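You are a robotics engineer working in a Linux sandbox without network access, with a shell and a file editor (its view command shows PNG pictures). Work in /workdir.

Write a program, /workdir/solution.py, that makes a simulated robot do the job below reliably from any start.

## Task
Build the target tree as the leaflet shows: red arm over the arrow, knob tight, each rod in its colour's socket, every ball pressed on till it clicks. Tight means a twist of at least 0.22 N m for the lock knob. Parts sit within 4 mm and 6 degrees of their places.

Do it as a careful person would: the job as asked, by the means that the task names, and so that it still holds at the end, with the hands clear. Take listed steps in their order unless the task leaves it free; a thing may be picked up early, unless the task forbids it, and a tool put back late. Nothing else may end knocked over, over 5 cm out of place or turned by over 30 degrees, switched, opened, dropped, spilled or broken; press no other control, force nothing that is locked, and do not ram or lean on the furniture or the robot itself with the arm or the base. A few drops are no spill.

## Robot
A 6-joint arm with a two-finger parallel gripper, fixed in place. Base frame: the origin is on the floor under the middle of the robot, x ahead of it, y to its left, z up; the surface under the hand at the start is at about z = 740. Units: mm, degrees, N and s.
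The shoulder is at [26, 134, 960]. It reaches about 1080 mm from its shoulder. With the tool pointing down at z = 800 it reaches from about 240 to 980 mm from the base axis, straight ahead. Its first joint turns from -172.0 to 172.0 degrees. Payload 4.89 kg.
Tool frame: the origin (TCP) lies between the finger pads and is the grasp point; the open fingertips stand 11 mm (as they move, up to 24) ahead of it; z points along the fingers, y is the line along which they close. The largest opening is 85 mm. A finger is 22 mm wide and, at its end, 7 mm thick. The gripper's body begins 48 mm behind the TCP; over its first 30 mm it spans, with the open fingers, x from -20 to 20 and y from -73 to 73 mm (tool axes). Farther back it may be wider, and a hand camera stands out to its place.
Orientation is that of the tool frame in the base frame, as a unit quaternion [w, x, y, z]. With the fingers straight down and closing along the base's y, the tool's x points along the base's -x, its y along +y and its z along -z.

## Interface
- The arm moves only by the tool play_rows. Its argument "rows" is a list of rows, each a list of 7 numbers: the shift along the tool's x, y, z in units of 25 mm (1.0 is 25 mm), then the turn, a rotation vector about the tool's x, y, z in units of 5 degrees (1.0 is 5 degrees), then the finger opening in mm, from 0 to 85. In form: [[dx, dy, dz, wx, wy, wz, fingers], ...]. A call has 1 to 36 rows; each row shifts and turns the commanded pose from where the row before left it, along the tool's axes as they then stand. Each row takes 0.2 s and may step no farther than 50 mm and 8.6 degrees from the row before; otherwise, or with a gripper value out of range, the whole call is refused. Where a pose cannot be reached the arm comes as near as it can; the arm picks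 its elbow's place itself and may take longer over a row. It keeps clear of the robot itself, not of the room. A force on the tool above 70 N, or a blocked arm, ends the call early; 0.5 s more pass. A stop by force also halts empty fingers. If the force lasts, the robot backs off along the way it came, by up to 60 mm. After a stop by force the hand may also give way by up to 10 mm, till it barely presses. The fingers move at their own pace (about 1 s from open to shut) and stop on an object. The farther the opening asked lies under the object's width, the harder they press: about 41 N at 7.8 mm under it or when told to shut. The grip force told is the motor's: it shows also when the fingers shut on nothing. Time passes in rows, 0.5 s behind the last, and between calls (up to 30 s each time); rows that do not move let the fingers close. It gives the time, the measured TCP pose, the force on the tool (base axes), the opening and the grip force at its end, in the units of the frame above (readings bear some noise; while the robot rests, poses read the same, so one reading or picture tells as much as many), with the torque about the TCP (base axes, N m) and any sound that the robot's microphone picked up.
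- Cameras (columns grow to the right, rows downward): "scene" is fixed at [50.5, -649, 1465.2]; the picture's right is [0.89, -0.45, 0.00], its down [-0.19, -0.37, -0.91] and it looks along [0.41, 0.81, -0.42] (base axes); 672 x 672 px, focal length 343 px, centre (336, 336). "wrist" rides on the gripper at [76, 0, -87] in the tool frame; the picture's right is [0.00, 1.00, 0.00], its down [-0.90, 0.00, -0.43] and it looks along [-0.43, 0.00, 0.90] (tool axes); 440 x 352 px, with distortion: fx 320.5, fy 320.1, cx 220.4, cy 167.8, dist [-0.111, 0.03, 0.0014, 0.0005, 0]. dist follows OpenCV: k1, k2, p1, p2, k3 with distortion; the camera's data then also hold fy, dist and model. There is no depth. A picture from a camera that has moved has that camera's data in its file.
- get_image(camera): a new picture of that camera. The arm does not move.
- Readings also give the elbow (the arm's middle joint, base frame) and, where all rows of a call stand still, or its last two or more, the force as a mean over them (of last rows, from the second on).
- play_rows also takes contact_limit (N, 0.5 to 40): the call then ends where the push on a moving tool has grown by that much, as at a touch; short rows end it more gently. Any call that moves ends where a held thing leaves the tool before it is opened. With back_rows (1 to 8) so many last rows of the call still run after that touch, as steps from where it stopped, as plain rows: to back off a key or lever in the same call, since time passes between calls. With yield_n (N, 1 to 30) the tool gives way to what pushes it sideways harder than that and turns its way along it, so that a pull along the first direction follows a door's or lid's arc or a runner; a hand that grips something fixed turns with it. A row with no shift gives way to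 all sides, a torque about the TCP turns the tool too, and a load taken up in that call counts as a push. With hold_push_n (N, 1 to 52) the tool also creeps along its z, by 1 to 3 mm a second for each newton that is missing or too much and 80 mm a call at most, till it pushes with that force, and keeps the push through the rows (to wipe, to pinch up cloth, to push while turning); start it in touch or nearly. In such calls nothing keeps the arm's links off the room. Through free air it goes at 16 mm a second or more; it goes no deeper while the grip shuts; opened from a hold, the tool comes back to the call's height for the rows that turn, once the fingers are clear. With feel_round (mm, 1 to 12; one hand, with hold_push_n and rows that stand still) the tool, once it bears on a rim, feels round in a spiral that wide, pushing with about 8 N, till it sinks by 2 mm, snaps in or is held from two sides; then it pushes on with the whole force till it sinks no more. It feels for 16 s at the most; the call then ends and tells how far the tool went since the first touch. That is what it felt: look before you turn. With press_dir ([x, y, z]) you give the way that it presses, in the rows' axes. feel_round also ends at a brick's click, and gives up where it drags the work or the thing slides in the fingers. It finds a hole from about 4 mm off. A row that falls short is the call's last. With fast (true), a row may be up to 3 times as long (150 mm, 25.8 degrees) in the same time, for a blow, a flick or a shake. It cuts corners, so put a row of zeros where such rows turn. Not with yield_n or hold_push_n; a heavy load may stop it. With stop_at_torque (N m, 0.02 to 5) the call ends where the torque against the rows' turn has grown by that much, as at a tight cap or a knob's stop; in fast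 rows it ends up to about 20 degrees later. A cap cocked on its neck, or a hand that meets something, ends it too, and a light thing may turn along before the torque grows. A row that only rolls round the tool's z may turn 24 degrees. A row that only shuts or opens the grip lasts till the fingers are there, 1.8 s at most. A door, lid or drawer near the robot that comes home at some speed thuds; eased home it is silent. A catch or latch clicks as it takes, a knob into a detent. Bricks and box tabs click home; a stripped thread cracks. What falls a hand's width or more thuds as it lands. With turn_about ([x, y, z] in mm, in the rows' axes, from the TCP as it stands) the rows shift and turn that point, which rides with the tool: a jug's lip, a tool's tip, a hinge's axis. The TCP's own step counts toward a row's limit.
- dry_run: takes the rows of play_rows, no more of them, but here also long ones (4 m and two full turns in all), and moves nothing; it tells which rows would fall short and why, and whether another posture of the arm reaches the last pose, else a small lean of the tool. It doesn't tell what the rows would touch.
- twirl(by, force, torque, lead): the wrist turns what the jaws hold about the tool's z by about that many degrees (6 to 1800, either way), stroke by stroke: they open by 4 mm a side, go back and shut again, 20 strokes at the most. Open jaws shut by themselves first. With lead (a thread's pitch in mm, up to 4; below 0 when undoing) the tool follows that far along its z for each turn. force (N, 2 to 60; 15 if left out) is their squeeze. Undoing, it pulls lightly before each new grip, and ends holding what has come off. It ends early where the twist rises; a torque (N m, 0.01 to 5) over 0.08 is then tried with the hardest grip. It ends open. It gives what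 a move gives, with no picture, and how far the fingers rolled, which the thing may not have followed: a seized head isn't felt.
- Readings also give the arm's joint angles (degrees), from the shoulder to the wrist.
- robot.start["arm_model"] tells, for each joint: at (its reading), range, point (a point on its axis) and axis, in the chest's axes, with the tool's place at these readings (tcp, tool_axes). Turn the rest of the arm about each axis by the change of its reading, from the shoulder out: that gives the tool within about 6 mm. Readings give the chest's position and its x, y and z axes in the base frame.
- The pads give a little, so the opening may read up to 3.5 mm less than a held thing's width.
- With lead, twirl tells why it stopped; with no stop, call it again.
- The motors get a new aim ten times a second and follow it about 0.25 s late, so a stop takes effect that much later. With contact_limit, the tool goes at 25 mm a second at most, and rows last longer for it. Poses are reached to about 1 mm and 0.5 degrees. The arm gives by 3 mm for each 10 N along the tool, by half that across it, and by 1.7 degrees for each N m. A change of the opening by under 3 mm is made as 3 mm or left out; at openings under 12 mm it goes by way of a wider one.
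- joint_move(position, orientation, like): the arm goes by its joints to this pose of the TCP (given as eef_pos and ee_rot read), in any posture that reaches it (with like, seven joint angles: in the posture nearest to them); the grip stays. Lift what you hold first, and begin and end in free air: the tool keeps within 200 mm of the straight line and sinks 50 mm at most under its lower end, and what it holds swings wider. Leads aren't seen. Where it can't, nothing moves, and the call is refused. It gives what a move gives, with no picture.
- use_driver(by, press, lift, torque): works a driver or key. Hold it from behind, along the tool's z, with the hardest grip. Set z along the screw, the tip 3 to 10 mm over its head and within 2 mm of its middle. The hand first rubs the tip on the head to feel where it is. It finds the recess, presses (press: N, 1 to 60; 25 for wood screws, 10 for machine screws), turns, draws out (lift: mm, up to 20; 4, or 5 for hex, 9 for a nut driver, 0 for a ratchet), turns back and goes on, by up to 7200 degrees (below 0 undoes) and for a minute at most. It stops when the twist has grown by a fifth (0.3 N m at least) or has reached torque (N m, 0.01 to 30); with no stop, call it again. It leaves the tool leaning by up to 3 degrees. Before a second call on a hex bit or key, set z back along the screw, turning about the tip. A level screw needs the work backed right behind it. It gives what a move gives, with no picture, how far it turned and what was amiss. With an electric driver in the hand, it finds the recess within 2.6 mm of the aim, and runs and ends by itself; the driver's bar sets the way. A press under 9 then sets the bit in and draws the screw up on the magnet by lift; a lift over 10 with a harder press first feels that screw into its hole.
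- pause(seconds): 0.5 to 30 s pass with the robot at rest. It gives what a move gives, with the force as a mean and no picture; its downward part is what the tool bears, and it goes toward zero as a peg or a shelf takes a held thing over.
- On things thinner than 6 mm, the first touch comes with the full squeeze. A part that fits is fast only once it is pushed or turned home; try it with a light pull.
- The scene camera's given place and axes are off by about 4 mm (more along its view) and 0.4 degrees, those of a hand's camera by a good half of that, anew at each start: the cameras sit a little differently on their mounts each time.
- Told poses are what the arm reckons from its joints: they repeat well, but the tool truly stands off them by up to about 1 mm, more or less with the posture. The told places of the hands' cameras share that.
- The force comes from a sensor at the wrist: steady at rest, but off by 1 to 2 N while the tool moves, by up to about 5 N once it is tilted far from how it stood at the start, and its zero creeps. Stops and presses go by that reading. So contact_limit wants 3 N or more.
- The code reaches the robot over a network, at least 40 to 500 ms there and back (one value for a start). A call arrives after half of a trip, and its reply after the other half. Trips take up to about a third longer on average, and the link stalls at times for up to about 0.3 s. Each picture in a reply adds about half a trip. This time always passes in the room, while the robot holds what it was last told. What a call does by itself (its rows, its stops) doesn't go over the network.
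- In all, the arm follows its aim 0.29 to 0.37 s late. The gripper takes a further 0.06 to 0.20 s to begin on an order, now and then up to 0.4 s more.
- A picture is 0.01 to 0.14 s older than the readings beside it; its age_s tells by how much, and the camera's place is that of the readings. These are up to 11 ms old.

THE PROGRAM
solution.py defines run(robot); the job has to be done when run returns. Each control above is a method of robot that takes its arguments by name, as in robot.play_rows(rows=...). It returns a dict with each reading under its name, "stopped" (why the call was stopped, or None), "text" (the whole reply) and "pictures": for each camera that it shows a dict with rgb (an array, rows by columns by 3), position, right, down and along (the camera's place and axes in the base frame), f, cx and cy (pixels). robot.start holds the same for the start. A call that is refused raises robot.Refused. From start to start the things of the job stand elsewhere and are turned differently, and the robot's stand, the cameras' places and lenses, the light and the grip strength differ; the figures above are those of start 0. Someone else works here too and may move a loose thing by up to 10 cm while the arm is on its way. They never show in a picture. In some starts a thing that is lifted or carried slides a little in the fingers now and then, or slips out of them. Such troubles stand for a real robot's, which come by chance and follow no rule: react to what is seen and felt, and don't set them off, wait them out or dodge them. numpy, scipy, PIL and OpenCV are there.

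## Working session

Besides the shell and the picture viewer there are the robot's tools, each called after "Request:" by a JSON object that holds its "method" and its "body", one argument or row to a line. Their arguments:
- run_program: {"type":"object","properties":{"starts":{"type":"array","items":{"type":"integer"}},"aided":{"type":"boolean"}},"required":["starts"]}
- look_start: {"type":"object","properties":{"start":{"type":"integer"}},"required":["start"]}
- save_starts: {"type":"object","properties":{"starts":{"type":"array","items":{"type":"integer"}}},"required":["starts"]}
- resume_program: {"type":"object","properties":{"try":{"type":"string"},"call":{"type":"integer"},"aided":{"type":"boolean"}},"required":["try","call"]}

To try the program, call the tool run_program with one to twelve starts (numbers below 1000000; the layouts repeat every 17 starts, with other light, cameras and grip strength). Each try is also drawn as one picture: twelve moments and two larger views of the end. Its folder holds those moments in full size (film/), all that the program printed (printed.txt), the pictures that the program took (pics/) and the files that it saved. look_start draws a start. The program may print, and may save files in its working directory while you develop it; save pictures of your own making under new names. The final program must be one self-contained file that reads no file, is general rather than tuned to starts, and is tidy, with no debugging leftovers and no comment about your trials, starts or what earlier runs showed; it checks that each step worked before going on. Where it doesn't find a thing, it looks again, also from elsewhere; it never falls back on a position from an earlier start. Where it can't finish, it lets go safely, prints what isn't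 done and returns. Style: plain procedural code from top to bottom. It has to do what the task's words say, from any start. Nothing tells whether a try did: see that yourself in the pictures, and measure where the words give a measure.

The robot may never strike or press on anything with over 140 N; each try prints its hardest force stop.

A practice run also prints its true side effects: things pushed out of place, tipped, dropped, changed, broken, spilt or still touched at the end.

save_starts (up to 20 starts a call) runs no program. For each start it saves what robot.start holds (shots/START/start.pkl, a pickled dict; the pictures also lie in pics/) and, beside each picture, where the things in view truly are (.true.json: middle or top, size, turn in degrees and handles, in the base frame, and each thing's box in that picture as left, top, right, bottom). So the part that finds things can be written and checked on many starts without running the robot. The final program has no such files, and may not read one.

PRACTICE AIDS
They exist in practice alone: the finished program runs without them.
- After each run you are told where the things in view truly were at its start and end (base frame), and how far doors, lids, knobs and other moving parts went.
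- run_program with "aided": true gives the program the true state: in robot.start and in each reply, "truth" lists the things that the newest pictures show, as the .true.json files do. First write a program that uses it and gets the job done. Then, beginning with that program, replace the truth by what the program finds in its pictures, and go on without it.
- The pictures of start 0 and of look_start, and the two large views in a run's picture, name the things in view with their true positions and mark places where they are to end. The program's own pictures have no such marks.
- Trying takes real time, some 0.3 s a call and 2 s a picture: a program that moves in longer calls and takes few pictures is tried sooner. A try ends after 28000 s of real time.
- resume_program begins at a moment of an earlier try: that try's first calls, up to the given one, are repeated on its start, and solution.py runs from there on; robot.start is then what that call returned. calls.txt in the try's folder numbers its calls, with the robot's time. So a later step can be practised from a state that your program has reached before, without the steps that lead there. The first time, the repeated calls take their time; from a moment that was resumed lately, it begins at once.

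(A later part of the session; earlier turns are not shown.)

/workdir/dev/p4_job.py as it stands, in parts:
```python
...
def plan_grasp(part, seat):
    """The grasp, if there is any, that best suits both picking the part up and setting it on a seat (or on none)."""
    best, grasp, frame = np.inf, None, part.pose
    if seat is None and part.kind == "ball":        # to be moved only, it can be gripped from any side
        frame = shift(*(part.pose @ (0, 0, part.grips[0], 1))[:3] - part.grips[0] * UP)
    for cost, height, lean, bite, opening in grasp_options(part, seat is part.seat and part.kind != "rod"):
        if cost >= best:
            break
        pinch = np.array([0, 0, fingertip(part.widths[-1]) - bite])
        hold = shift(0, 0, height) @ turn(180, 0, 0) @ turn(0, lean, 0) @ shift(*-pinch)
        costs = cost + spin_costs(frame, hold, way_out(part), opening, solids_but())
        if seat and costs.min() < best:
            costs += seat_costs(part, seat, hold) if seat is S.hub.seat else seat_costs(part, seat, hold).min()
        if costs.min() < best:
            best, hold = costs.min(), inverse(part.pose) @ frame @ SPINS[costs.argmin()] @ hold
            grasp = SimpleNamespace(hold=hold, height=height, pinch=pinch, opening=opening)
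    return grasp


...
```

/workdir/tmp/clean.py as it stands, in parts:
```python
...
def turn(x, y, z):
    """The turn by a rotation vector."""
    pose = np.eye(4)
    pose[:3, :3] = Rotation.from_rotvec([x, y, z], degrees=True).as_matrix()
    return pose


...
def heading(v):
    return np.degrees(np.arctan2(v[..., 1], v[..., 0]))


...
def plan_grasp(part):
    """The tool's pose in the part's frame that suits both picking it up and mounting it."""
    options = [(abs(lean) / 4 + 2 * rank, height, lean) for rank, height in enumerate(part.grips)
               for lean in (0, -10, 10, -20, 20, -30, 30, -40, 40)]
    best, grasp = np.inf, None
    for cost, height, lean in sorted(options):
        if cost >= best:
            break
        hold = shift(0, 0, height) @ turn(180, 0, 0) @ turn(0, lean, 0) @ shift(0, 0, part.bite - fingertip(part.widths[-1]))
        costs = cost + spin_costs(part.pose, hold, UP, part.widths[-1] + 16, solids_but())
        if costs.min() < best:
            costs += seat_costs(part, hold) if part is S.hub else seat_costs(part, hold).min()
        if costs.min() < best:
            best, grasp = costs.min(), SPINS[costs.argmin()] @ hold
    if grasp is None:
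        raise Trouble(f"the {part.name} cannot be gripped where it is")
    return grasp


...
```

```bash
cd /workdir && cat dev/debug.py dev/build.sh; echo ------; cat dev/lib.py; echo -----; cat dev/t_plan.py; echo ----; cat dev/replay.py; echo ----; cat dev/hist.py
```

```text
# ======== development wrapper
import pickle as _pickle, sys as _sys, time as _time, traceback as _tb
np.set_printoptions(suppress=True, linewidth=200, precision=1)
_LOG=[]; _D=SimpleNamespace(truth=None,n=0,out=[],hook=None)
def _say(*a):
    _D.out.append(' '.join(map(str,a)))
_print=print
def print(*a):
    _say('PRINT',*a); _print(*a)
class _Robot:
    def __init__(s,r): s.r=r; s.start=r.start; s.Refused=r.Refused
    def __getattr__(s,name):
        def f(**k):
            r=getattr(s.r,name)(**k); _D.n+=1
            _LOG.append((name,k,r))
            if name=='get_image': _D.truth=r.get('truth')
            else:
                keys=('clock','eef_pos','ee_rot','ft_force','wrist_torque','opening','grip_force','joint angles','elbow','joints allow','chest')
                ex=' | '.join(l for l in r['text'].split('\n') if not l.startswith(keys)).replace('the force on the tool changed by as much as was asked; the commanded pose now lies on the row\'s line, as far along as the tool got','CONTACT')
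                h=''
                if S.held and S.held.seat.carrier.pose is not None:
                    t=shift(*r['eef_pos']); t[:3,:3]=Rotation.from_quat(np.roll(r['ee_rot'],-1)).as_matrix(); h=(inverse(place_of(S.held.seat))@t@S.held.in_hand)[:3,3]
                    h='seat%s'%h if length(h)<80 else ''
                _say('  #%d'%_D.n,_sys._getframe(2).f_code.co_name,len(k.get('rows',[])),{a:b for a,b in k.items() if a not in('rows','press_dir','turn_about')} or '','t',r['clock'],r['eef_pos'],'F',r['ft_force'],'o',r['opening'],h,ex[:260])
            return r
        return f
def _true(part):
    if not _D.truth or part.pose is None or part.name in('tree','rod holder'): return ''
    key={'foot':'tree foot','hub':'hub','lock knob':'knob','large ball':'large'}.get(part.name) or ('target ball' if 'ball' in part.name else part.name.replace(' ',' target '))
    L={'foot':87,'hub':33,'lock knob':48,'large ball':41}.get(part.name) or (32 if 'ball' in part.name else ROD_LENGTHS[COLOUR_NAMES.index(part.name.split()[0])])
    c=apply(part.pose,np.array([[4.2*(part.name=='hub'),0,L/2]]))[0]
    ts=[t for t in _D.truth if key in t['name']]
    if not ts: return ''
    t=min(ts,key=lambda t:length(c-t['centre']))
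    s='err%s tilt %.1f/%s'%(c-t['centre'],np.degrees(np.arccos(np.clip(part.pose[2,2],-1,1))),t['tilt'])
    if part.name in('foot','hub'): s+=' yaw %.1f'%((heading(part.pose[:3,0])-t['yaw']+270)%360-180)
    return s
_fit=fit
def fit(parts,views,frame,*a,**k):
    p0=parts[0].pose; r=_fit(parts,views,frame,*a,**k); who=_sys._getframe(1).f_code.co_name
    if who not in('candidates','find_part','find_fallen') and not (who=='follow_held' and len(a)>1):
        d=step_between(frame,parts[0].pose@inverse(p0)@frame); p=parts[-1] if len(parts)==1 else parts[1]
        _say('    fit #%d'%_D.n,who,p.name,'%.2f/%d'%r,d,_true(p))
        if _D.hook: _D.hook(who,parts,views[-1])
    return r
def _wrap(name,after=None):
    f=globals()[name]
    def g(*a,**k):
        t=_time.time(); _say(name.upper(),getattr(a[0],'name','') if a else '')
        r=f(*a,**k)
        if after: _say('   ',name,'%.1fs'%(_time.time()-t),after(r,*a))
        return r
    globals()[name]=g
_wrap('find_all',lambda r,*a:[(p.name[-9:],None if p.pose is None else p.pose[:3,3].round().tolist(),*(() if p.pose is None or p.pose[2,2]>0.8 else ('lying',))) for p in S.parts]+[len(S.boxes)])
_wrap('calibrate',lambda r,*a:step_between(np.eye(4),S.hand_eye).round(2).tolist())
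_wrap('plan_grasp',lambda g,p,s:g and ('lean %.0f h%.0f bite %.0f o%.0f'%(np.degrees(np.arctan2(inverse(g.hold)[0,2],-g.hold[2,2])),g.height,fingertip(p.widths[-1])-g.pinch[2],g.opening),'roll %.0f tilt %.0f'%(posture((p.pose@g.hold)[None]).roll[0],np.degrees(np.arccos(np.clip(-(p.pose@g.hold)[2,2],-1,1)))),'seat' if s is p.seat else 'rest' if s else 'move'))
_wrap('find_fallen',lambda r,p,v,spot:('%.2f'%r,spot,_true(p)))
_wrap('sightings',lambda r,*a:np.round(r[:5]).tolist())
for _n in ('pick','mount','survey','stand','lay_down','inspect'): _wrap(_n)
_fh=follow_held
def follow_held(view):
    p=S.held; g=p.as_gripped; _fh(view)
    if p.as_gripped is not g:
        pads=shift(*S.pinch); d=step_between(pads,p.as_gripped@inverse(g)@pads); _say('    SLID',d,_true(p)); _print('[slid]',p.name,d)
_run=run
def run(robot):
    t=_time.time()
    try: _run(_Robot(robot))
    except Exception: _say(_tb.format_exc()); _print(_tb.format_exc()[-500:])
    _print('built',sum(p.built for p in S.parts)-1,'of 13; sim %.0f s, real %.0f s, calls %d'%(S.reading['clock'],_time.time()-t,_D.n))
    open('debug.txt','w').write('\n'.join(_D.out))
    for name,k,r in _LOG:
        for p in r.get('pictures',{}).values(): p['rgb']=cv2.imencode('.png',p['rgb'])[1]
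    _pickle.dump((robot.start,_LOG),open('log.pkl','wb'))
#!/bin/bash
cd /workdir
cat dev/p[0-9]_*.py > tmp/clean.py
if [ "$1" = final ]; then cp tmp/clean.py solution.py; else cat tmp/clean.py dev/debug.py $1 > solution.py; fi
python3 -m py_compile solution.py && rm -rf __pycache__ && wc -l solution.py
------
import sys,pickle,glob,json,time,numpy as np
sys.path.insert(0,'/workdir/dev')
from PIL import Image
np.set_printoptions(suppress=True,linewidth=200,precision=2)
for f in sorted(glob.glob('/workdir/dev/p[0-9]_*.py')): exec(compile(open(f).read(),f,'exec'))
from data import logs
PAL=np.array([[255,0,0],[0,0,255],[255,255,0],[0,200,0],[255,128,0],[0,110,110],[200,200,200],[0,0,0]],np.uint8)
def tool_of(r):
    w,x,y,z=r['ee_rot']; T=np.eye(4); T[:3,:3]=Rotation.from_quat([x,y,z,w]).as_matrix(); T[:3,3]=r['eef_pos']; return T
def show(v): return np.clip(v.rgb*140,0,255).astype(np.uint8)
def grid(ims,cols,out='/workdir/tmp/m.png'):
    ims=list(ims)
    while len(ims)%cols: ims.append(np.zeros_like(ims[0]))
    Image.fromarray(np.vstack([np.hstack(ims[i:i+cols]) for i in range(0,len(ims),cols)])).save(out)
def loadpic(f):
    c=json.load(open(f.replace('.png','.json'))); c['rgb']=np.array(Image.open(f).convert('RGB')); return c
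def mk(name,model,pose): return SimpleNamespace(name=name,model=model,pose=pose)
def truth_parts(tr):
    P=[];B=[box(shift(500,300,720),(4000,4000,40))]
    for t in tr:
        n=t['name']; x,y,z=t['centre']; z0=t['foot_top_z'][0]; a=t['yaw']-90
        if 'foot' in n: P.append(mk('foot',foot_model(),shift(x,y,z0)@turn(0,0,a)))
        elif 'hub' in n: P.append(mk('hub',hub_model(),shift(x,y,z0)@turn(0,0,a)@shift(-4.6,0,0)))
        elif 'knob' in n: P.append(mk('knob',knob_model(),shift(x,y,z0)))
        elif 'target rod' in n: P.append(mk(n.split()[0]+' rod',rod_model(COLOUR_NAMES.index(n.split()[0])),shift(x,y,z0)))
        elif 'large' in n: P.append(mk('large ball',ball_model(17,7.5),shift(x,y,z0)))
        elif 'target ball' in n: P.append(mk('ball',ball_model(12.5,6.5),shift(x,y,z0)))
        elif 'holder' in n: B.append(box(shift(x,y,z)@turn(0,0,t['yaw']),t['size']))
    return P,B
def overlay(v,parts,sc=3,size=None,reach=2):
    others=solids_of([p for p in S.parts if p.pose is not None and all(p is not q for q in parts)])
    e=match_edges(v,solids_of(parts),others,reach)
    im=cv2.resize(show(v),None,fx=sc,fy=sc,interpolation=cv2.INTER_CUBIC)
    c=np.array([220,176.])
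    if e:
        uv=project(v,e.points); c=(uv.min(0)+uv.max(0))/2
        for (u,w),o,m in zip((uv+0.5)*sc-0.5,e.offset,e.merit):
            cv2.circle(im,(int(round(u)),int(round(w))),1,(255,255,255) if m>0.1 and abs(o)<0.8 else (255,0,255),-1)
    if size: im=cv2.getRectSubPix(im,(size,size),tuple(map(float,c*sc)))
    return im
_logs={}
def runlog(run):
    if run not in _logs: _logs.clear(); _logs[run]=pickle.load(open(run+'/log.pkl','rb'))[1]
    return _logs[run]
def states(run):
    import os
    if not os.path.exists(run+'/states.pkl'): os.system(f'OMP_NUM_THREADS=1 python3 /workdir/dev/replay.py {run} >/dev/null')
    return pickle.load(open(run+'/states.pkl','rb'))
def view_at(run,n):
    log=runlog(run); p=dict(log[n-1][2]['pictures']['wrist']); p['rgb']=cv2.imdecode(p['rgb'],1)
    r=[l[2] for l in log[:n] if l[0]!='get_image'][-1]; v=make_view(p,tool_of(r),r['opening']); v.truth=log[n-1][2].get('truth'); return v
def restore(run,s):
    new_parts(); S.boxes,S.hand_eye,S.gain,S.tool,S.table,S.table_size,S.width=s['boxes'],s['he'],s['gain'],s['tool'],s['table'],s['size'],s['width']; S.shoulder=np.array([60,0,960.])
    for p,q,b in zip(S.parts,s['poses'],s['built']): p.pose,p.built=q,b
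    S.held=S.parts[s['held'][0]] if s['held'] else None
    return view_at(run,s['n']),[S.parts[i] for i in s['parts']]
def label(im,t): cv2.putText(im,t,(3,14),0,0.45,(255,255,0)); return im
-----
exec(open('/workdir/dev/lib.py').read())
HE=pickle.load(open('/workdir/tmp/he2.pkl','rb')); rng=np.random.default_rng(int(sys.argv[1])); LIE=int(sys.argv[1])>0
def lie(p):
    h,low,rise={'rod':(33,6.7,-1),'knob':(21,14,0)}.get(p.kind) or (p.grips[0],p.widths[0]/2,19)
    while 1:
        q=p.pose[:3,3]+rng.random()*(S.foot.pose-p.pose)[:3,3]+rng.normal(0,50,3)
        P=shift(*q[:2],740+low)@turn(0,0,rng.random()*360)@turn(0,90-rise,0)@shift(0,0,-h); p.in_hand=P
        sp=part_spheres(p)
        if on_table(sp[:,:3]).all() and (distances(sp[:,:3],solids_but(p),S.boxes[1:])>sp[:,3]).all(): return P
def info(p):
    p.in_hand=p.pose; sp=part_spheres(p)
    d=[(distances(sp[:,:3],solids_but(p)[:0],[b])-sp[:,3]).min() for b in S.boxes[4:]]+[(distances(sp[:,:3],solids_but(p),[])-sp[:,3]).min()]
    return '[leaf %.0f bh %.0f rh %.0f parts %.0f reach %.0f dir %.0f]'%(d[0],*d[2:],length((p.pose[:3,3]-S.shoulder)[:2]),(heading(p.pose[:3,2])-heading(outward(p.pose[:3,3]))+180)%360-180)
def lean(g): return np.degrees(np.arctan2((inverse(g.hold))[0,2],-g.hold[2,2]))
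def carry(p,seat,g):
    S.opening=g.opening; S.held=None; find_way(shift(*HOVER*way_out(p))@p.pose@g.hold)
    S.tool=shift(0,0,40)@p.pose@g.hold; S.held=p; p.in_hand=inverse(g.hold); S.reading={'opening':p.widths[-1]}
    c=seat_costs(p,seat,g.hold); sp=SPINS[c.argmin()] if seat is not S.hub.seat else np.eye(4)
    w=find_way(place_of(seat)@sp@shift(0,0,seat.depth+35)@g.hold)
    p.pose=place_of(seat)@sp; S.held=None; S.tool=p.pose@shift(0,0,60)@g.hold
    return '%.0f,b%.0f,c%.0f'%(lean(g),fingertip(p.widths[-1])-g.pinch[2],c.min())+(',h%.0f'%g.height if LIE and p.kind=='rod' else '')
for s,st,log,tr in logs():
    if len(sys.argv)>2 and str(s) not in sys.argv[2:]: continue
    S.gain=None; S.hand_eye=HE[s]; S.held=None; S.shoulder=np.array([60,0,960.])
    vs=[make_view(l[1],tool_of(l[2]),l[2]['opening']) for l in log if l[0]=='survey']
    find_table(st['pictures']['scene']); new_parts(); find_boxes(vs)
    TP,TB=truth_parts(tr); S.tool=tool_of(log[7][2]); out=[]; t0=time.time()
    for p in S.parts:
        t=[t for t in TP if t.name==p.name.replace('lock ','').split(' for')[0]][0]; TP=[q for q in TP if q is not t]; p.pose=t.pose
    for p in S.parts[1:]:
        o=p.name[:2]+':'
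        try:
            if LIE and p is not S.hub: p.pose=lie(p)
            for k in range(4):
                if g:=plan_grasp(p,p.seat): break
                seat=resting_seat(p)
                if g:=plan_grasp(p,seat): o+='UP'+carry(p,seat,g)+'>'
                elif g:=plan_grasp(p,None):
                    T=p.pose@g.hold; p.in_hand=inverse(g.hold); sp=part_spheres(p); m=apply(T,sp[:,:3]); hold=inverse(shift(*m[:,:2].mean(0),(m[:,2]-sp[:,3]).min()))@T
                    spot=shift(*clear_spot(p)+25*UP); c=spin_costs(spot,hold,UP,p.widths[-1]+10,solids_but(p))
                    p.pose=shift(0,0,-25)@spot@SPINS[c.argmin()]@hold@p.in_hand; o+='MOVE%.0f,c%.0f>'%(np.degrees(np.arccos(-T[2,2])),c.min())
                else: raise Trouble('NONE'+info(p))
            else: raise Trouble('NONE2'+info(p))
            o+=carry(p,p.seat,g)
        except Trouble as e: o+=str(e).upper(); p.pose=place_of(p.seat); S.held=None; S.tool=tool_of(log[7][2])
        out.append(o)
    print(s,' '.join(out),'%.0fs'%(time.time()-t0),flush=True)
----
# python3 dev/replay.py RUN who[,who] [from to] [cols]: replays the run's own solution.py; pickles the state at each matching fit
import sys,pickle,copy,os,numpy as np,cv2
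run_dir=os.path.abspath(sys.argv[1]); st,log=pickle.load(open(run_dir+'/log.pkl','rb'))
class End(BaseException): pass
class Fake:
    start=st; Refused=RuntimeError; i=0
    def __getattr__(s,name):
        def f(**k):
            if Fake.i>=len(log): raise End
            n,_,r=log[Fake.i]; Fake.i+=1; assert n==name,(Fake.i,n,name)
            r=dict(r); r['pictures']={c:{**p,'rgb':cv2.imdecode(p['rgb'],1)} for c,p in r.get('pictures',{}).items()}
            return r
        return f
G={'__name__':'sol'}; exec(compile(open(run_dir+'/solution.py').read(),'sol','exec'),G)
S=G['S']; states=[]; inner=G['_fit']
def spy(parts,views,frame,*a,**k):
    who=sys._getframe(2).f_code.co_name
    if who in('candidates','find_part'): return inner(parts,views,frame,*a,**k)
    before=[p.pose for p in parts]; r=inner(parts,views,frame,*a,**k); idx=lambda p:[i for i,q in enumerate(S.parts) if q is p]
    states.append(dict(n=Fake.i,who=who,parts=sum(map(idx,parts),[]),before=before,poses=[p.pose for p in S.parts],built=[p.built for p in S.parts],held=idx(S.held),boxes=S.boxes,he=S.hand_eye,gain=S.gain,tool=S.tool,opening=S.reading['opening'],table=S.table,size=S.table_size,r=r,frame=frame,width=getattr(S,'width',0)))
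    return r
G['_fit']=spy
try: G['_run'](G['_Robot'](Fake()))
except End: pass
except Exception as e: print('ended by',repr(e))
pickle.dump(states,open(run_dir+'/states.pkl','wb'))
----
import sys,pickle,numpy as np
# history of true poses: python3 dev/hist.py RUN name
st,log=pickle.load(open(sys.argv[1]+'/log.pkl','rb')); last={}
for i,(n,k,r) in enumerate(log):
    if n!='get_image': continue
    for t in r.get('truth',[]):
        if any(a in t['name'] for a in sys.argv[2].split(',')):
            v=(t['centre'],t['yaw'],t['tilt'])
            if last.get(t['name'])!=v: print('#%d'%(i+1),t['name'],*v)
            last[t['name']]=v
```

```bash
cd /workdir && python3 - <<'E'
import re
f='dev/p4_job.py'; s=open(f).read()
s=s.replace('''    best, grasp, frame = np.inf, None, part.pose
    if seat is None''','''    best, grasp = np.inf, None
    frame = part.pose @ turn(0, 0, heading(part.pose[2, :2]))       # with its y level
    if seat is None''')
open(f,'w').write(s)
E
dev/build.sh && python3 -m pyflakes tmp/clean.py; (OMP_NUM_THREADS=1 timeout 500 python3 dev/t_plan.py 0 17 18 19)
```

```text
1438 solution.py
17 hu:0,b10,c0 lo:0,b10,c1 la:-0,b20,c0 gr:-10,b12,c0 bl:0,b12,c0 or:-0,b12,c0 ye:0,b12,c0 re:-0,b12,c0 ba:-0,b15,c0 ba:0,b15,c0 ba:-0,b15,c0 ba:0,b15,c0 ba:-20,b14,c0 4s
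18 hu:-0,b10,c0 lo:0,b10,c1 la:-0,b20,c0 gr:-30,b12,c0 bl:0,b12,c0 or:-10,b12,c0 ye:0,b12,c0 re:-0,b12,c0 ba:0,b15,c0 ba:0,b15,c0 ba:-10,b14,c0 ba:0,b15,c0 ba:-40,b14,c0 7s
19 hu:0,b10,c0 lo:0,b10,c1 la:-0,b20,c0 gr:0,b12,c0 bl:0,b12,c0 or:0,b12,c0 ye:0,b12,c0 re:0,b12,c0 ba:-0,b15,c0 ba:0,b15,c0 ba:-0,b15,c0 ba:-0,b15,c0 ba:-10,b14,c0 5s
python3.13: No module named pyflakes
```

Request:
{"method": "run_program", "body": {
  "starts": [19,20,21,22,23,24],
  "aided": true
}}

```text
start 19: the program ran to its end; ended at 713 s after 301 calls; force stops 0; side effects: none; picture: runs/015_start19/film.png
truly, at the start (base frame, mm): target tree foot middle [525.0, 377.0, 784.0], turned 179.0 degrees; five-arm hub middle [327.0, 440.0, 757.0], turned -26.0 degrees; red target rod middle [743.0, 220.0, 778.0], turned -38.0 degrees; blue target rod middle [850.0, 137.0, 800.0], turned -38.0 degrees; yellow target rod middle [708.0, 248.0, 785.0], turned -38.0 degrees; green target rod middle [779.0, 192.0, 808.0], turned -38.0 degrees; orange target rod middle [815.0, 165.0, 793.0], turned -38.0 degrees; lock knob middle [490.0, 200.0, 764.0], turned -113.0 degrees; target ball middle [797.0, 20.0, 756.0], turned -136.0 degrees; target ball middle [460.0, 148.0, 756.0], turned -33.0 degrees; target ball middle [733.0, 35.0, 756.0], turned 121.0 degrees; target ball middle [681.0, 332.0, 756.0], turned 80.0 degrees; target ball middle [979.0, 190.0, 756.0], turned -137.0 degrees; large target ball middle [896.0, 51.0, 761.0], turned -179.0 degrees; target tree leaflet middle [765.0, 559.0, 873.0], turned -49.0 degrees; ball holder middle [658.0, 120.0, 745.0], turned -45.0 degrees
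truly, at the end (base frame, mm): target tree foot middle [525.0, 377.0, 784.0], turned 179.0 degrees; five-arm hub middle [525.0, 382.0, 802.0], turned 179.0 degrees; red target rod middle [526.0, 433.0, 827.0], turned 0.0 degrees; blue target rod middle [461.0, 398.0, 846.0], turned 9.0 degrees; yellow target rod middle [490.0, 329.0, 833.0], turned -30.0 degrees; green target rod middle [566.0, 319.0, 853.0], turned -41.0 degrees; orange target rod middle [586.0, 396.0, 840.0], turned -20.0 degrees; lock knob middle [525.0, 377.0, 841.0], turned -1.0 degrees; target ball middle [431.0, 409.0, 903.0], turned -94.0 degrees; target ball middle [526.0, 454.0, 864.0], turned 4.0 degrees; target ball middle [613.0, 404.0, 890.0], turned 144.0 degrees; target ball middle [475.0, 309.0, 877.0], turned 41.0 degrees; target ball middle [587.0, 290.0, 916.0], turned -140.0 degrees; large target ball middle [525.0, 377.0, 878.0], turned -145.0 degrees; target tree leaflet middle [765.0, 559.0, 873.0], turned -49.0 degrees; ball holder middle [658.0, 120.0, 745.0], turned -45.0 degrees
[slid] hub [-0.1  0.4  5.2  0.   0.  -4.3]
built 13 of 13; sim 713 s, real 823 s, calls 301

start 20: the program ran to its end; ended at 676 s after 306 calls; force stops 0; side effects: none; picture: runs/015_start20/film.png
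truly, at the start (base frame, mm): target tree foot middle [522.0, 447.0, 784.0], turned 77.0 degrees; five-arm hub middle [383.0, 674.0, 757.0], turned -56.0 degrees; red target rod middle [861.0, 309.0, 778.0], turned -40.0 degrees; blue target rod middle [965.0, 222.0, 800.0], turned -40.0 degrees; yellow target rod middle [826.0, 337.0, 785.0], turned -40.0 degrees; green target rod middle [896.0, 280.0, 808.0], turned -40.0 degrees; orange target rod middle [930.0, 251.0, 793.0], turned -40.0 degrees; lock knob middle [710.0, 539.0, 764.0], turned -131.0 degrees; target ball middle [632.0, 284.0, 756.0], turned -90.0 degrees; target ball middle [916.0, 92.0, 756.0], turned -5.0 degrees; target ball middle [670.0, 166.0, 756.0], turned 148.0 degrees; target ball middle [714.0, 437.0, 756.0], turned -113.0 degrees; large target ball middle [749.0, 99.0, 761.0], turned 132.0 degrees
truly, at the end (base frame, mm): target tree foot middle [522.0, 447.0, 784.0], turned 77.0 degrees; five-arm hub middle [527.0, 445.0, 802.0], turned 77.0 degrees; red target rod middle [577.0, 434.0, 827.0], turned -34.0 degrees; blue target rod middle [556.0, 505.0, 846.0], turned 13.0 degrees; yellow target rod middle [482.0, 491.0, 833.0], turned 9.0 degrees; green target rod middle [457.0, 418.0, 853.0], turned -26.0 degrees; orange target rod middle [528.0, 383.0, 840.0], turned -14.0 degrees; lock knob middle [522.0, 447.0, 841.0], turned -31.0 degrees; target ball middle [572.0, 532.0, 903.0], turned 16.0 degrees; target ball middle [598.0, 430.0, 864.0], turned -86.0 degrees; target ball middle [424.0, 404.0, 916.0], turned 38.0 degrees; target ball middle [466.0, 509.0, 877.0], turned -165.0 degrees; target ball middle [531.0, 355.0, 890.0], turned -134.0 degrees; large target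 ball middle [522.0, 447.0, 878.0], turned 159.0 degrees; target tree leaflet middle [795.0, 657.0, 873.0], turned -42.0 degrees; ball holder middle [764.0, 226.0, 745.0], turned -45.0 degrees
built 13 of 13; sim 676 s, real 820 s, calls 306

start 21: the program ran to its end; ended at 759 s after 322 calls; force stops 0; side effects: none; picture: runs/015_start21/film.png
truly, at the start (base frame, mm): target tree foot middle [507.0, 320.0, 784.0], turned 52.0 degrees; five-arm hub middle [350.0, 431.0, 757.0], turned 117.0 degrees; red target rod middle [767.0, 249.0, 778.0], turned -41.0 degrees; blue target rod middle [868.0, 160.0, 800.0], turned -41.0 degrees; yellow target rod middle [733.0, 278.0, 785.0], turned -41.0 degrees; green target rod middle [800.0, 219.0, 808.0], turned -41.0 degrees; orange target rod middle [834.0, 190.0, 793.0], turned -41.0 degrees; lock knob middle [531.0, 525.0, 764.0], turned 46.0 degrees; target ball middle [575.0, 445.0, 756.0], turned -113.0 degrees; target ball middle [645.0, 464.0, 756.0], turned -101.0 degrees; target ball middle [589.0, 241.0, 756.0], turned 63.0 degrees; target ball middle [1015.0, 225.0, 756.0], turned -128.0 degrees; large target ball middle [642.0, 314.0, 761.0], turned 47.0 degrees
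truly, at the end (base frame, mm): target tree foot middle [507.0, 320.0, 784.0], turned 51.0 degrees; five-arm hub middle [510.0, 318.0, 802.0], turned 51.0 degrees; red target rod middle [551.0, 285.0, 827.0], turned -44.0 degrees; blue target rod middle [563.0, 358.0, 846.0], turned -14.0 degrees; yellow target rod middle [490.0, 378.0, 833.0], turned -1.0 degrees; green target rod middle [436.0, 323.0, 853.0], turned -20.0 degrees; orange target rod middle [484.0, 261.0, 840.0], turned -46.0 degrees; lock knob middle [507.0, 320.0, 841.0], turned 122.0 degrees; target ball middle [589.0, 375.0, 903.0], turned -63.0 degrees; target ball middle [567.0, 272.0, 864.0], turned -93.0 degrees; target ball middle [484.0, 402.0, 877.0], turned -80.0 degrees; target ball middle [474.0, 235.0, 890.0], turned -6.0 degrees; target ball middle [400.0, 324.0, 916.0], turned -111.0 degrees; large target ball middle [507.0, 320.0, 878.0], turned 51.0 degrees; ball holder middle [693.0, 156.0, 745.0], turned -45.0 degrees; rod holder middle [800.0, 219.0, 752.0], turned -41.0 degrees
the ball for the green rod is not where it was seen
[slid] ball for the green rod [0.1 0.3 0.3 0.  0.3 0.3]
built 13 of 13; sim 759 s, real 845 s, calls 322

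start 22: the program ran to its end; ended at 648 s after 300 calls; force stops 0; side effects: none; picture: runs/015_start22/film.png
truly, at the start (base frame, mm): target tree foot middle [505.0, 329.0, 784.0], turned -114.0 degrees; five-arm hub middle [326.0, 465.0, 757.0], turned 141.0 degrees; red target rod middle [745.0, 218.0, 778.0], turned -47.0 degrees; blue target rod middle [837.0, 119.0, 800.0], turned -47.0 degrees; yellow target rod middle [714.0, 251.0, 785.0], turned -47.0 degrees; green target rod middle [776.0, 185.0, 808.0], turned -47.0 degrees; orange target rod middle [807.0, 152.0, 793.0], turned -47.0 degrees; lock knob middle [360.0, 305.0, 764.0], turned -147.0 degrees; target ball middle [474.0, 187.0, 756.0], turned -14.0 degrees; target ball middle [567.0, 63.0, 756.0], turned 168.0 degrees; target ball middle [734.0, 14.0, 756.0], turned -63.0 degrees; target ball middle [603.0, 427.0, 756.0], turned -132.0 degrees; target ball middle [563.0, 198.0, 756.0], turned -67.0 degrees; large target ball middle [637.0, 290.0, 761.0], turned -97.0 degrees
truly, at the end (base frame, mm): target tree foot middle [505.0, 330.0, 784.0], turned -114.0 degrees; five-arm hub middle [501.0, 331.0, 802.0], turned -115.0 degrees; red target rod middle [454.0, 353.0, 827.0], turned -12.0 degrees; blue target rod middle [459.0, 280.0, 846.0], turned -25.0 degrees; yellow target rod middle [535.0, 277.0, 833.0], turned -49.0 degrees; green target rod middle [575.0, 344.0, 853.0], turned -34.0 degrees; orange target rod middle [513.0, 393.0, 840.0], turned -12.0 degrees; lock knob middle [505.0, 330.0, 841.0], turned -58.0 degrees; target ball middle [547.0, 256.0, 877.0], turned -6.0 degrees; target ball middle [438.0, 256.0, 903.0], turned -178.0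 degrees; target ball middle [610.0, 351.0, 916.0], turned -43.0 degrees; target ball middle [435.0, 361.0, 864.0], turned -68.0 degrees; target ball middle [516.0, 420.0, 890.0], turned -80.0 degrees; large target ball middle [505.0, 330.0, 878.0], turned -85.0 degrees; target tree leaflet middle [789.0, 509.0, 873.0], turned -46.0 degrees; ball holder middle [658.0, 120.0, 745.0], turned -45.0 degrees
built 13 of 13; sim 648 s, real 798 s, calls 300

start 23: the program ran to its end; ended at 842 s after 337 calls; force stops 0; side effects: none; picture: runs/015_start23/film.png
truly, at the start (base frame, mm): target tree foot middle [592.0, 467.0, 784.0], turned -54.0 degrees; five-arm hub middle [440.0, 683.0, 757.0], turned -157.0 degrees; red target rod middle [793.0, 345.0, 778.0], turned -37.0 degrees; blue target rod middle [901.0, 263.0, 800.0], turned -37.0 degrees; yellow target rod middle [757.0, 372.0, 785.0], turned -37.0 degrees; green target rod middle [829.0, 318.0, 808.0], turned -37.0 degrees; orange target rod middle [865.0, 290.0, 793.0], turned -37.0 degrees; lock knob middle [526.0, 317.0, 764.0], turned -96.0 degrees; target ball middle [713.0, 441.0, 756.0], turned -21.0 degrees; target ball middle [709.0, 65.0, 756.0], turned -2.0 degrees; target ball middle [422.0, 418.0, 756.0], turned 125.0 degrees; target ball middle [896.0, 128.0, 756.0], turned -75.0 degrees; target ball middle [567.0, 267.0, 756.0], turned -60.0 degrees; large target ball middle [779.0, 110.0, 761.0], turned 157.0 degrees
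truly, at the end (base frame, mm): target tree foot middle [592.0, 467.0, 784.0], turned -54.0 degrees; five-arm hub middle [588.0, 465.0, 802.0], turned -54.0 degrees; red target rod middle [547.0, 434.0, 827.0], turned -31.0 degrees; blue target rod middle [613.0, 403.0, 846.0], turned -21.0 degrees; yellow target rod middle [652.0, 467.0, 833.0], turned -29.0 degrees; green target rod middle [614.0, 535.0, 853.0], turned -9.0 degrees; orange target rod middle [541.0, 505.0, 840.0], turned 8.0 degrees; lock knob middle [592.0, 467.0, 841.0], turned 13.0 degrees; target ball middle [518.0, 522.0, 890.0], turned -68.0 degrees; target ball middle [624.0, 569.0, 916.0], turned 37.0 degrees; target ball middle [530.0, 422.0, 864.0], turned 121.0 degrees; target ball middle [623.0, 373.0, 903.0], turned -69.0 degrees; target ball middle [677.0, 467.0, 877.0], turned -54.0 degrees; large target ball middle [592.0, 467.0, 878.0], turned -177.0 degrees; target tree leaflet middle [802.0, 581.0, 873.0], turned -47.0 degrees; ball holder middle [693.0, 226.0, 745.0], turned -45.0 degrees
the hub is not where it was seen
the hub is not where it was seen
built 13 of 13; sim 841 s, real 934 s, calls 337

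start 24: the program ran to its end; ended at 772 s after 303 calls; force stops 0; side effects: none; picture: runs/015_start24/film.png
truly, at the start (base frame, mm): target tree foot middle [625.0, 486.0, 784.0], turned -145.0 degrees; five-arm hub middle [346.0, 502.0, 757.0], turned 66.0 degrees; red target rod middle [817.0, 304.0, 778.0], turned -48.0 degrees; blue target rod middle [908.0, 204.0, 800.0], turned -48.0 degrees; yellow target rod middle [787.0, 337.0, 785.0], turned -48.0 degrees; green target rod middle [847.0, 270.0, 808.0], turned -48.0 degrees; orange target rod middle [877.0, 237.0, 793.0], turned -48.0 degrees; lock knob middle [541.0, 559.0, 764.0], turned -29.0 degrees; target ball middle [990.0, 338.0, 756.0], turned -63.0 degrees; target ball middle [414.0, 418.0, 756.0], turned -73.0 degrees; target ball middle [625.0, 170.0, 756.0], turned 88.0 degrees; target ball middle [609.0, 313.0, 756.0], turned 99.0 degrees; target ball middle [559.0, 330.0, 756.0], turned 49.0 degrees; large target ball middle [694.0, 318.0, 761.0], turned -61.0 degrees; ball holder middle [693.0, 226.0, 745.0], turned -45.0 degrees
truly, at the end (base frame, mm): target tree foot middle [625.0, 486.0, 784.0], turned -145.0 degrees; five-arm hub middle [622.0, 490.0, 802.0], turned -146.0 degrees; red target rod middle [593.0, 533.0, 827.0], turned -14.0 degrees; blue target rod middle [560.0, 467.0, 846.0], turned -1.0 degrees; yellow target rod middle [622.0, 426.0, 833.0], turned -28.0 degrees; green target rod middle [691.0, 462.0, 853.0], turned -40.0 degrees; orange target rod middle [664.0, 536.0, 840.0], turned -22.0 degrees; lock knob middle [625.0, 486.0, 841.0], turned 64.0 degrees; target ball middle [725.0, 450.0, 916.0], turned -61.0 degrees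; target ball middle [582.0, 550.0, 864.0], turned -59.0 degrees; target ball middle [529.0, 458.0, 903.0], turned 122.0 degrees; target ball middle [681.0, 558.0, 890.0], turned 121.0 degrees; target ball middle [621.0, 401.0, 877.0], turned 43.0 degrees; large target ball middle [625.0, 486.0, 878.0], turned -91.0 degrees; target tree leaflet middle [819.0, 598.0, 873.0], turned -39.0 degrees; ball holder middle [695.0, 224.0, 745.0], turned -46.0 degrees
built 13 of 13; sim 772 s, real 897 s, calls 303
```

```bash
cd /workdir && head -70 runs/015_start23/debug.txt | cut -c1-260
```

```text
  #1 straight 1  t 1.1 [399.1, 382.9, 1079.9] F [0.3, 0.3, -0.5] o 85.2  
SURVEY 
  #2 travel 12  t 4.6 [122.7, 674.3, 1079.8] F [-0.1, 0.0, -0.5] o 85.2  
  #4 travel 9  t 8.2 [337.1, 451.6, 1079.6] F [-0.6, 0.7, -0.2] o 85.2  
  #6 travel 9  t 11.7 [550.9, 229.1, 1080.5] F [-0.1, 0.3, -0.1] o 85.2  
  #8 travel 9  t 15.3 [764.9, 5.2, 1080.1] F [-0.5, 0.5, 0.0] o 85.2  
  #10 travel 6  t 18.2 [852.7, 151.3, 1079.4] F [0.2, 0.2, -0.3] o 85.2  
  #12 travel 8  t 21.6 [717.8, 388.5, 1080.4] F [-0.2, 0.2, -0.3] o 85.2  
  #14 travel 9  t 25.0 [501.3, 609.8, 1079.8] F [-0.4, 0.3, -0.5] o 85.2  
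  #16 travel 9  t 28.6 [272.1, 775.8, 1079.9] F [-0.2, 0.2, -0.6] o 85.2  
FIND_ALL 
    find_all 12.4s [('foot', [594.0, 463.0, 740.0]), ('hub', [444.0, 675.0, 740.0]), ('lock knob', [527.0, 313.0, 740.0]), ('arge ball', [779.0, 107.0, 740.0]), ('green rod', [830.0, 314.0, 744.0]), ('blue rod', [901.0, 259.0, 744.0]), ('range rod', [866.0, 28
CALIBRATE 
  #18 travel 14  t 38.9 [444.6, 675.2, 860.6] F [-0.4, 0.3, -0.2] o 85.2  
  #20 travel 11  t 42.8 [443.4, 675.5, 839.3] F [-0.2, 0.3, 0.1] o 85.2  
  #22 travel 12  t 47.0 [443.0, 675.4, 860.8] F [-0.4, 0.2, -0.6] o 85.2  
    fit #23 calibrate hub 0.33/1248 [ 1.2  0.8 -0.   0.  -0.  -0. ] err[-17.   48.   -0.5] tilt 0.0/0 yaw -15.7
PRINT the hub is not where it was seen
  #24 straight 6 {'contact_limit': 15} t 50.5 [443.1, 675.4, 900.3] F [-0.3, -0.1, 0.1] o 85.2  
PLAN_GRASP hub
    plan_grasp 0.2s ('lean -0 h24 bite 10 o48', 'roll 69 tilt 0', 'seat')
PICK hub
  #25 travel 2  t 52.2 [441.8, 675.8, 862.4] F [0.1, 0.2, 0.3] o 48.4  
    fit #26 grip hub 0.07/411 [-1.5 -2.8 -0.   0.  -0.  -0.4] err[-18.5  45.1  -0.5] tilt 0.0/0 yaw -16.1
PRINT the hub is not where it was seen
  #27 straight 5 {'contact_limit': 15} t 55.5 [442.4, 675.0, 902.4] F [-0.1, 0.1, 0.1] o 48.4  
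SURVEY 
  #28 travel 14  t 59.4 [150.8, 701.4, 1079.1] F [0.2, 0.5, -0.1] o 85.2  
  #30 travel 7  t 62.5 [312.7, 535.2, 1081.4] F [-0.2, 0.9, 0.1] o 85.2  
  #32 travel 7  t 65.5 [472.8, 368.5, 1079.2] F [-0.4, 0.6, 0.0] o 85.2  
  #34 travel 7  t 68.6 [634.4, 200.8, 1079.9] F [-0.6, 0.2, -0.2] o 85.2  
  #36 travel 7  t 71.7 [795.8, 34.7, 1081.4] F [-0.3, 0.4, -0.1] o 85.2  
  #38 travel 5  t 74.4 [860.0, 137.0, 1080.1] F [-0.1, -0.4, -0.4] o 85.2  
  #40 travel 7  t 77.5 [749.8, 311.3, 1080.0] F [0.1, 0.0, 0.1] o 85.2  
  #42 travel 7  t 80.7 [587.8, 479.3, 1081.0] F [-0.1, 0.0, -0.3] o 85.2  
  #44 travel 7  t 83.8 [428.7, 646.1, 1080.2] F [0.2, 0.1, -0.2] o 85.2  
  #46 travel 7  t 86.9 [259.3, 785.0, 1079.4] F [-0.1, 0.1, -0.3] o 85.2  
FIND_ALL 
    find_all 7.6s [('foot', [595.0, 465.0, 740.0]), ('hub', [464.0, 626.0, 740.0]), ('lock knob', [529.0, 315.0, 740.0]), ('arge ball', [780.0, 107.0, 740.0]), ('green rod', [832.0, 315.0, 744.0]), ('blue rod', [903.0, 259.0, 744.0]), ('range rod', [867.0, 287
CALIBRATE 
  #48 travel 10  t 98.2 [464.0, 625.3, 859.3] F [-0.6, 0.6, 0.6] o 85.2  
  #50 travel 11  t 102.2 [463.9, 626.0, 840.3] F [-0.3, 0.1, -0.3] o 85.2  
  #52 travel 11  t 106.1 [463.6, 625.9, 860.4] F [0.0, 0.3, -0.3] o 85.2  
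    fit #53 calibrate hub 0.89/1250 [ 3.3  0.1  0.  -0.  -0.  -0.2] err[ 1.  -0.5 -0.5] tilt 0.0/0 yaw -0.2
    calibrate 11.7s [2.3, 0.77, -1.01, -0.24, -0.11, -0.09]
FIND_ALL 
    find_all 6.1s [('foot', [594.0, 467.0, 740.0]), ('hub', [463.0, 629.0, 740.0]), ('lock knob', [528.0, 317.0, 740.0]), ('arge ball', [779.0, 110.0, 740.0]), ('green rod', [831.0, 317.0, 744.0]), ('blue rod', [902.0, 262.0, 744.0]), ('range rod', [866.0, 289
  #54 travel 22  t 118.5 [594.8, 466.6, 909.4] F [-0.2, 0.4, -0.3] o 85.2  
  #56 travel 11  t 122.5 [594.1, 467.5, 890.8] F [-0.4, 0.2, 0.3] o 85.2  
  #58 travel 12  t 126.5 [593.7, 467.5, 909.2] F [0.2, 0.4, -0.5] o 85.2  
    fit #59 measure_foot foot 0.86/476 [ 1.8 -0.2  0.   0.   0.   0. ] err[ 0.5 -0.6 -0.5] tilt 0.0/0 yaw -0.1
PLAN_GRASP hub
    plan_grasp 0.3s ('lean -0 h24 bite 10 o48', 'roll -95 tilt 0', 'seat')
PICK hub
  #60 travel 25  t 134.0 [463.2, 629.0, 861.0] F [-0.3, 0.4, -0.1] o 48.4  
    fit #61 grip hub 0.91/396 [-1.9 -0.2 -0.   0.  -0.  -0.1] err[ 0.8 -0.3 -0.5] tilt 0.0/0 yaw -0.2
  #62 straight 1  t 135.8 [461.3, 627.6, 854.0] F [0.0, 0.1, 0.3] o 48.4  
  #63 straight 4 {'contact_limit': 8} t 140.1 [461.8, 628.8, 776.8] F [-0.3, -0.1, 1.1] o 48.4  
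    fit #64 grip hub 0.81/678 [ 0.1 -0.2 -0.   0.   0.  -0. ] err[ 1.  -1.5 -0.5] tilt 0.0/0 yaw -0.2
  #65 straight 1 {'contact_limit': 8} t 142.0 [461.6, 627.6, 776.9] F [-0.2, 0.4, 0.3] o 48.4  
  #66 set_fingers 1  t 143.8 [461.6, 627.6, 777.1] F [0.0, 0.5, 0.2] o 30.8  mean force: [-0.41, 0.44, 0.5]
    fit #67 follow_held hub 0.77/257 [-0.1  0.1  0.1  0.2 -0.3  0.2] err[ 0.6 -0.8 -0.6] tilt 0.3/0 yaw -0.4
  #68 straight 5 {'contact_limit': 12} t 147.1 [461.3, 628.4, 816.6] F [-0.1, 0.2, -1.9] o 30.8  
MOUNT hub
  #69 travel 36  t 155.6 [592.5, 465.9, 898.1] F [-0.6, -0.1, -2.0] o 30.8 seat[ 0.8  0.6 75.9] 
  #70 travel 1  t 156.8 [592.3, 466.1, 898.4] F [-0.2, -0.2, -2.0] o 30.8 seat[ 0.7  0.3 76.2] mean force: [-0.26, -0.18, -1.92]
    fit #71 follow_held hub 0.85/264 [ 0.2  0.2  0.5  0.1 -0.3  0.2] err[ 1.  -0.6 -0.7] tilt 0.0/0 yaw -0.2
    fit #71 follow_carrier foot 0.84/111 [ 0.3 -0.2 -0.  -0.  -0.  -0. ] err[ 0.1 -0.7 -0.5] tilt 0.0/0 yaw -0.1
  #72 straight 2 {'contact_limit': 8} t 159.7 [592.6, 466.1, 870.6] F [0.3, 0.4, -1.4] o 30.8 seat[-0.2  0.7 48.1] 
    fit #73 follow_held hub 0.86/256 [ 0.2  0.   0.5  0.1 -0.3  0.2] err[ 1.1 -0.5 -0.5] tilt 0.1/0 yaw -0.2
```

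```bash
cd /workdir && python3 dev/hist.py runs/015_start24 holder; python3 dev/hist.py runs/015_start23 hub,foot | head -20; grep -n "plan_grasp\|PRINT" runs/015_start24/debug.txt | cut -c1-200
```

```text
#7 ball holder [693.0, 226.0, 745.0] -45.0 0
#9 rod holder [847.0, 270.0, 752.0] -48.0 0
#79 ball holder [694.0, 225.0, 745.0] -46.0 0
#82 ball holder [695.0, 224.0, 745.0] -46.0 0
#162 rod holder [847.0, 271.0, 752.0] -48.0 0
#3 target tree foot [592.0, 467.0, 784.0] -54.0 0
#3 five-arm hub [440.0, 683.0, 757.0] -157.0 0
#21 five-arm hub [458.0, 632.0, 757.0] -142.0 0
#64 five-arm hub [458.0, 633.0, 757.0] -142.0 0
#67 five-arm hub [458.0, 632.0, 757.0] -142.0 0
#71 five-arm hub [588.0, 464.0, 878.0] -54.0 0
#73 five-arm hub [588.0, 464.0, 850.0] -54.0 0
#79 five-arm hub [588.0, 465.0, 802.0] -54.0 0
#248 five-arm hub [589.0, 465.0, 802.0] -54.0 0
#268 five-arm hub [588.0, 465.0, 802.0] -54.0 0
#288 five-arm hub [589.0, 465.0, 802.0] -54.0 0
#310 five-arm hub [588.0, 465.0, 802.0] -54.0 0
26:    plan_grasp 0.2s ('lean 0 h24 bite 10 o48', 'roll 13 tilt 0', 'seat')
52:    plan_grasp 0.1s ('lean -0 h21 bite 10 o44', 'roll 16 tilt 0', 'seat')
82:    plan_grasp 0.1s ('lean -0 h24 bite 20 o50', 'roll -42 tilt 0', 'seat')
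111:    plan_grasp 0.3s ('lean -10 h77 bite 12 o30', 'roll -5 tilt 10', 'seat')
137:    plan_grasp 0.1s ('lean -0 h62 bite 12 o30', 'roll 19 tilt 0', 'seat')
163:    plan_grasp 0.7s ('lean -20 h47 bite 12 o30', 'roll -1 tilt 20', 'seat')
195:    plan_grasp 0.1s ('lean -0 h39 bite 12 o30', 'roll 10 tilt 0', 'seat')
221:    plan_grasp 0.1s ('lean -0 h39 bite 12 o30', 'roll 1 tilt 0', 'seat')
247:    plan_grasp 0.1s ('lean -0 h20 bite 15 o41', 'roll 4 tilt 0', 'seat')
285:    plan_grasp 0.1s ('lean 0 h20 bite 15 o41', 'roll -3 tilt 0', 'seat')
315:    plan_grasp 1.0s ('lean -30 h20 bite 14 o41', 'roll 0 tilt 30', 'seat')
346:    plan_grasp 0.1s ('lean -0 h20 bite 15 o41', 'roll 5 tilt 0', 'seat')
375:    plan_grasp 0.2s ('lean -20 h20 bite 14 o41', 'roll -4 tilt 20', 'seat')
```

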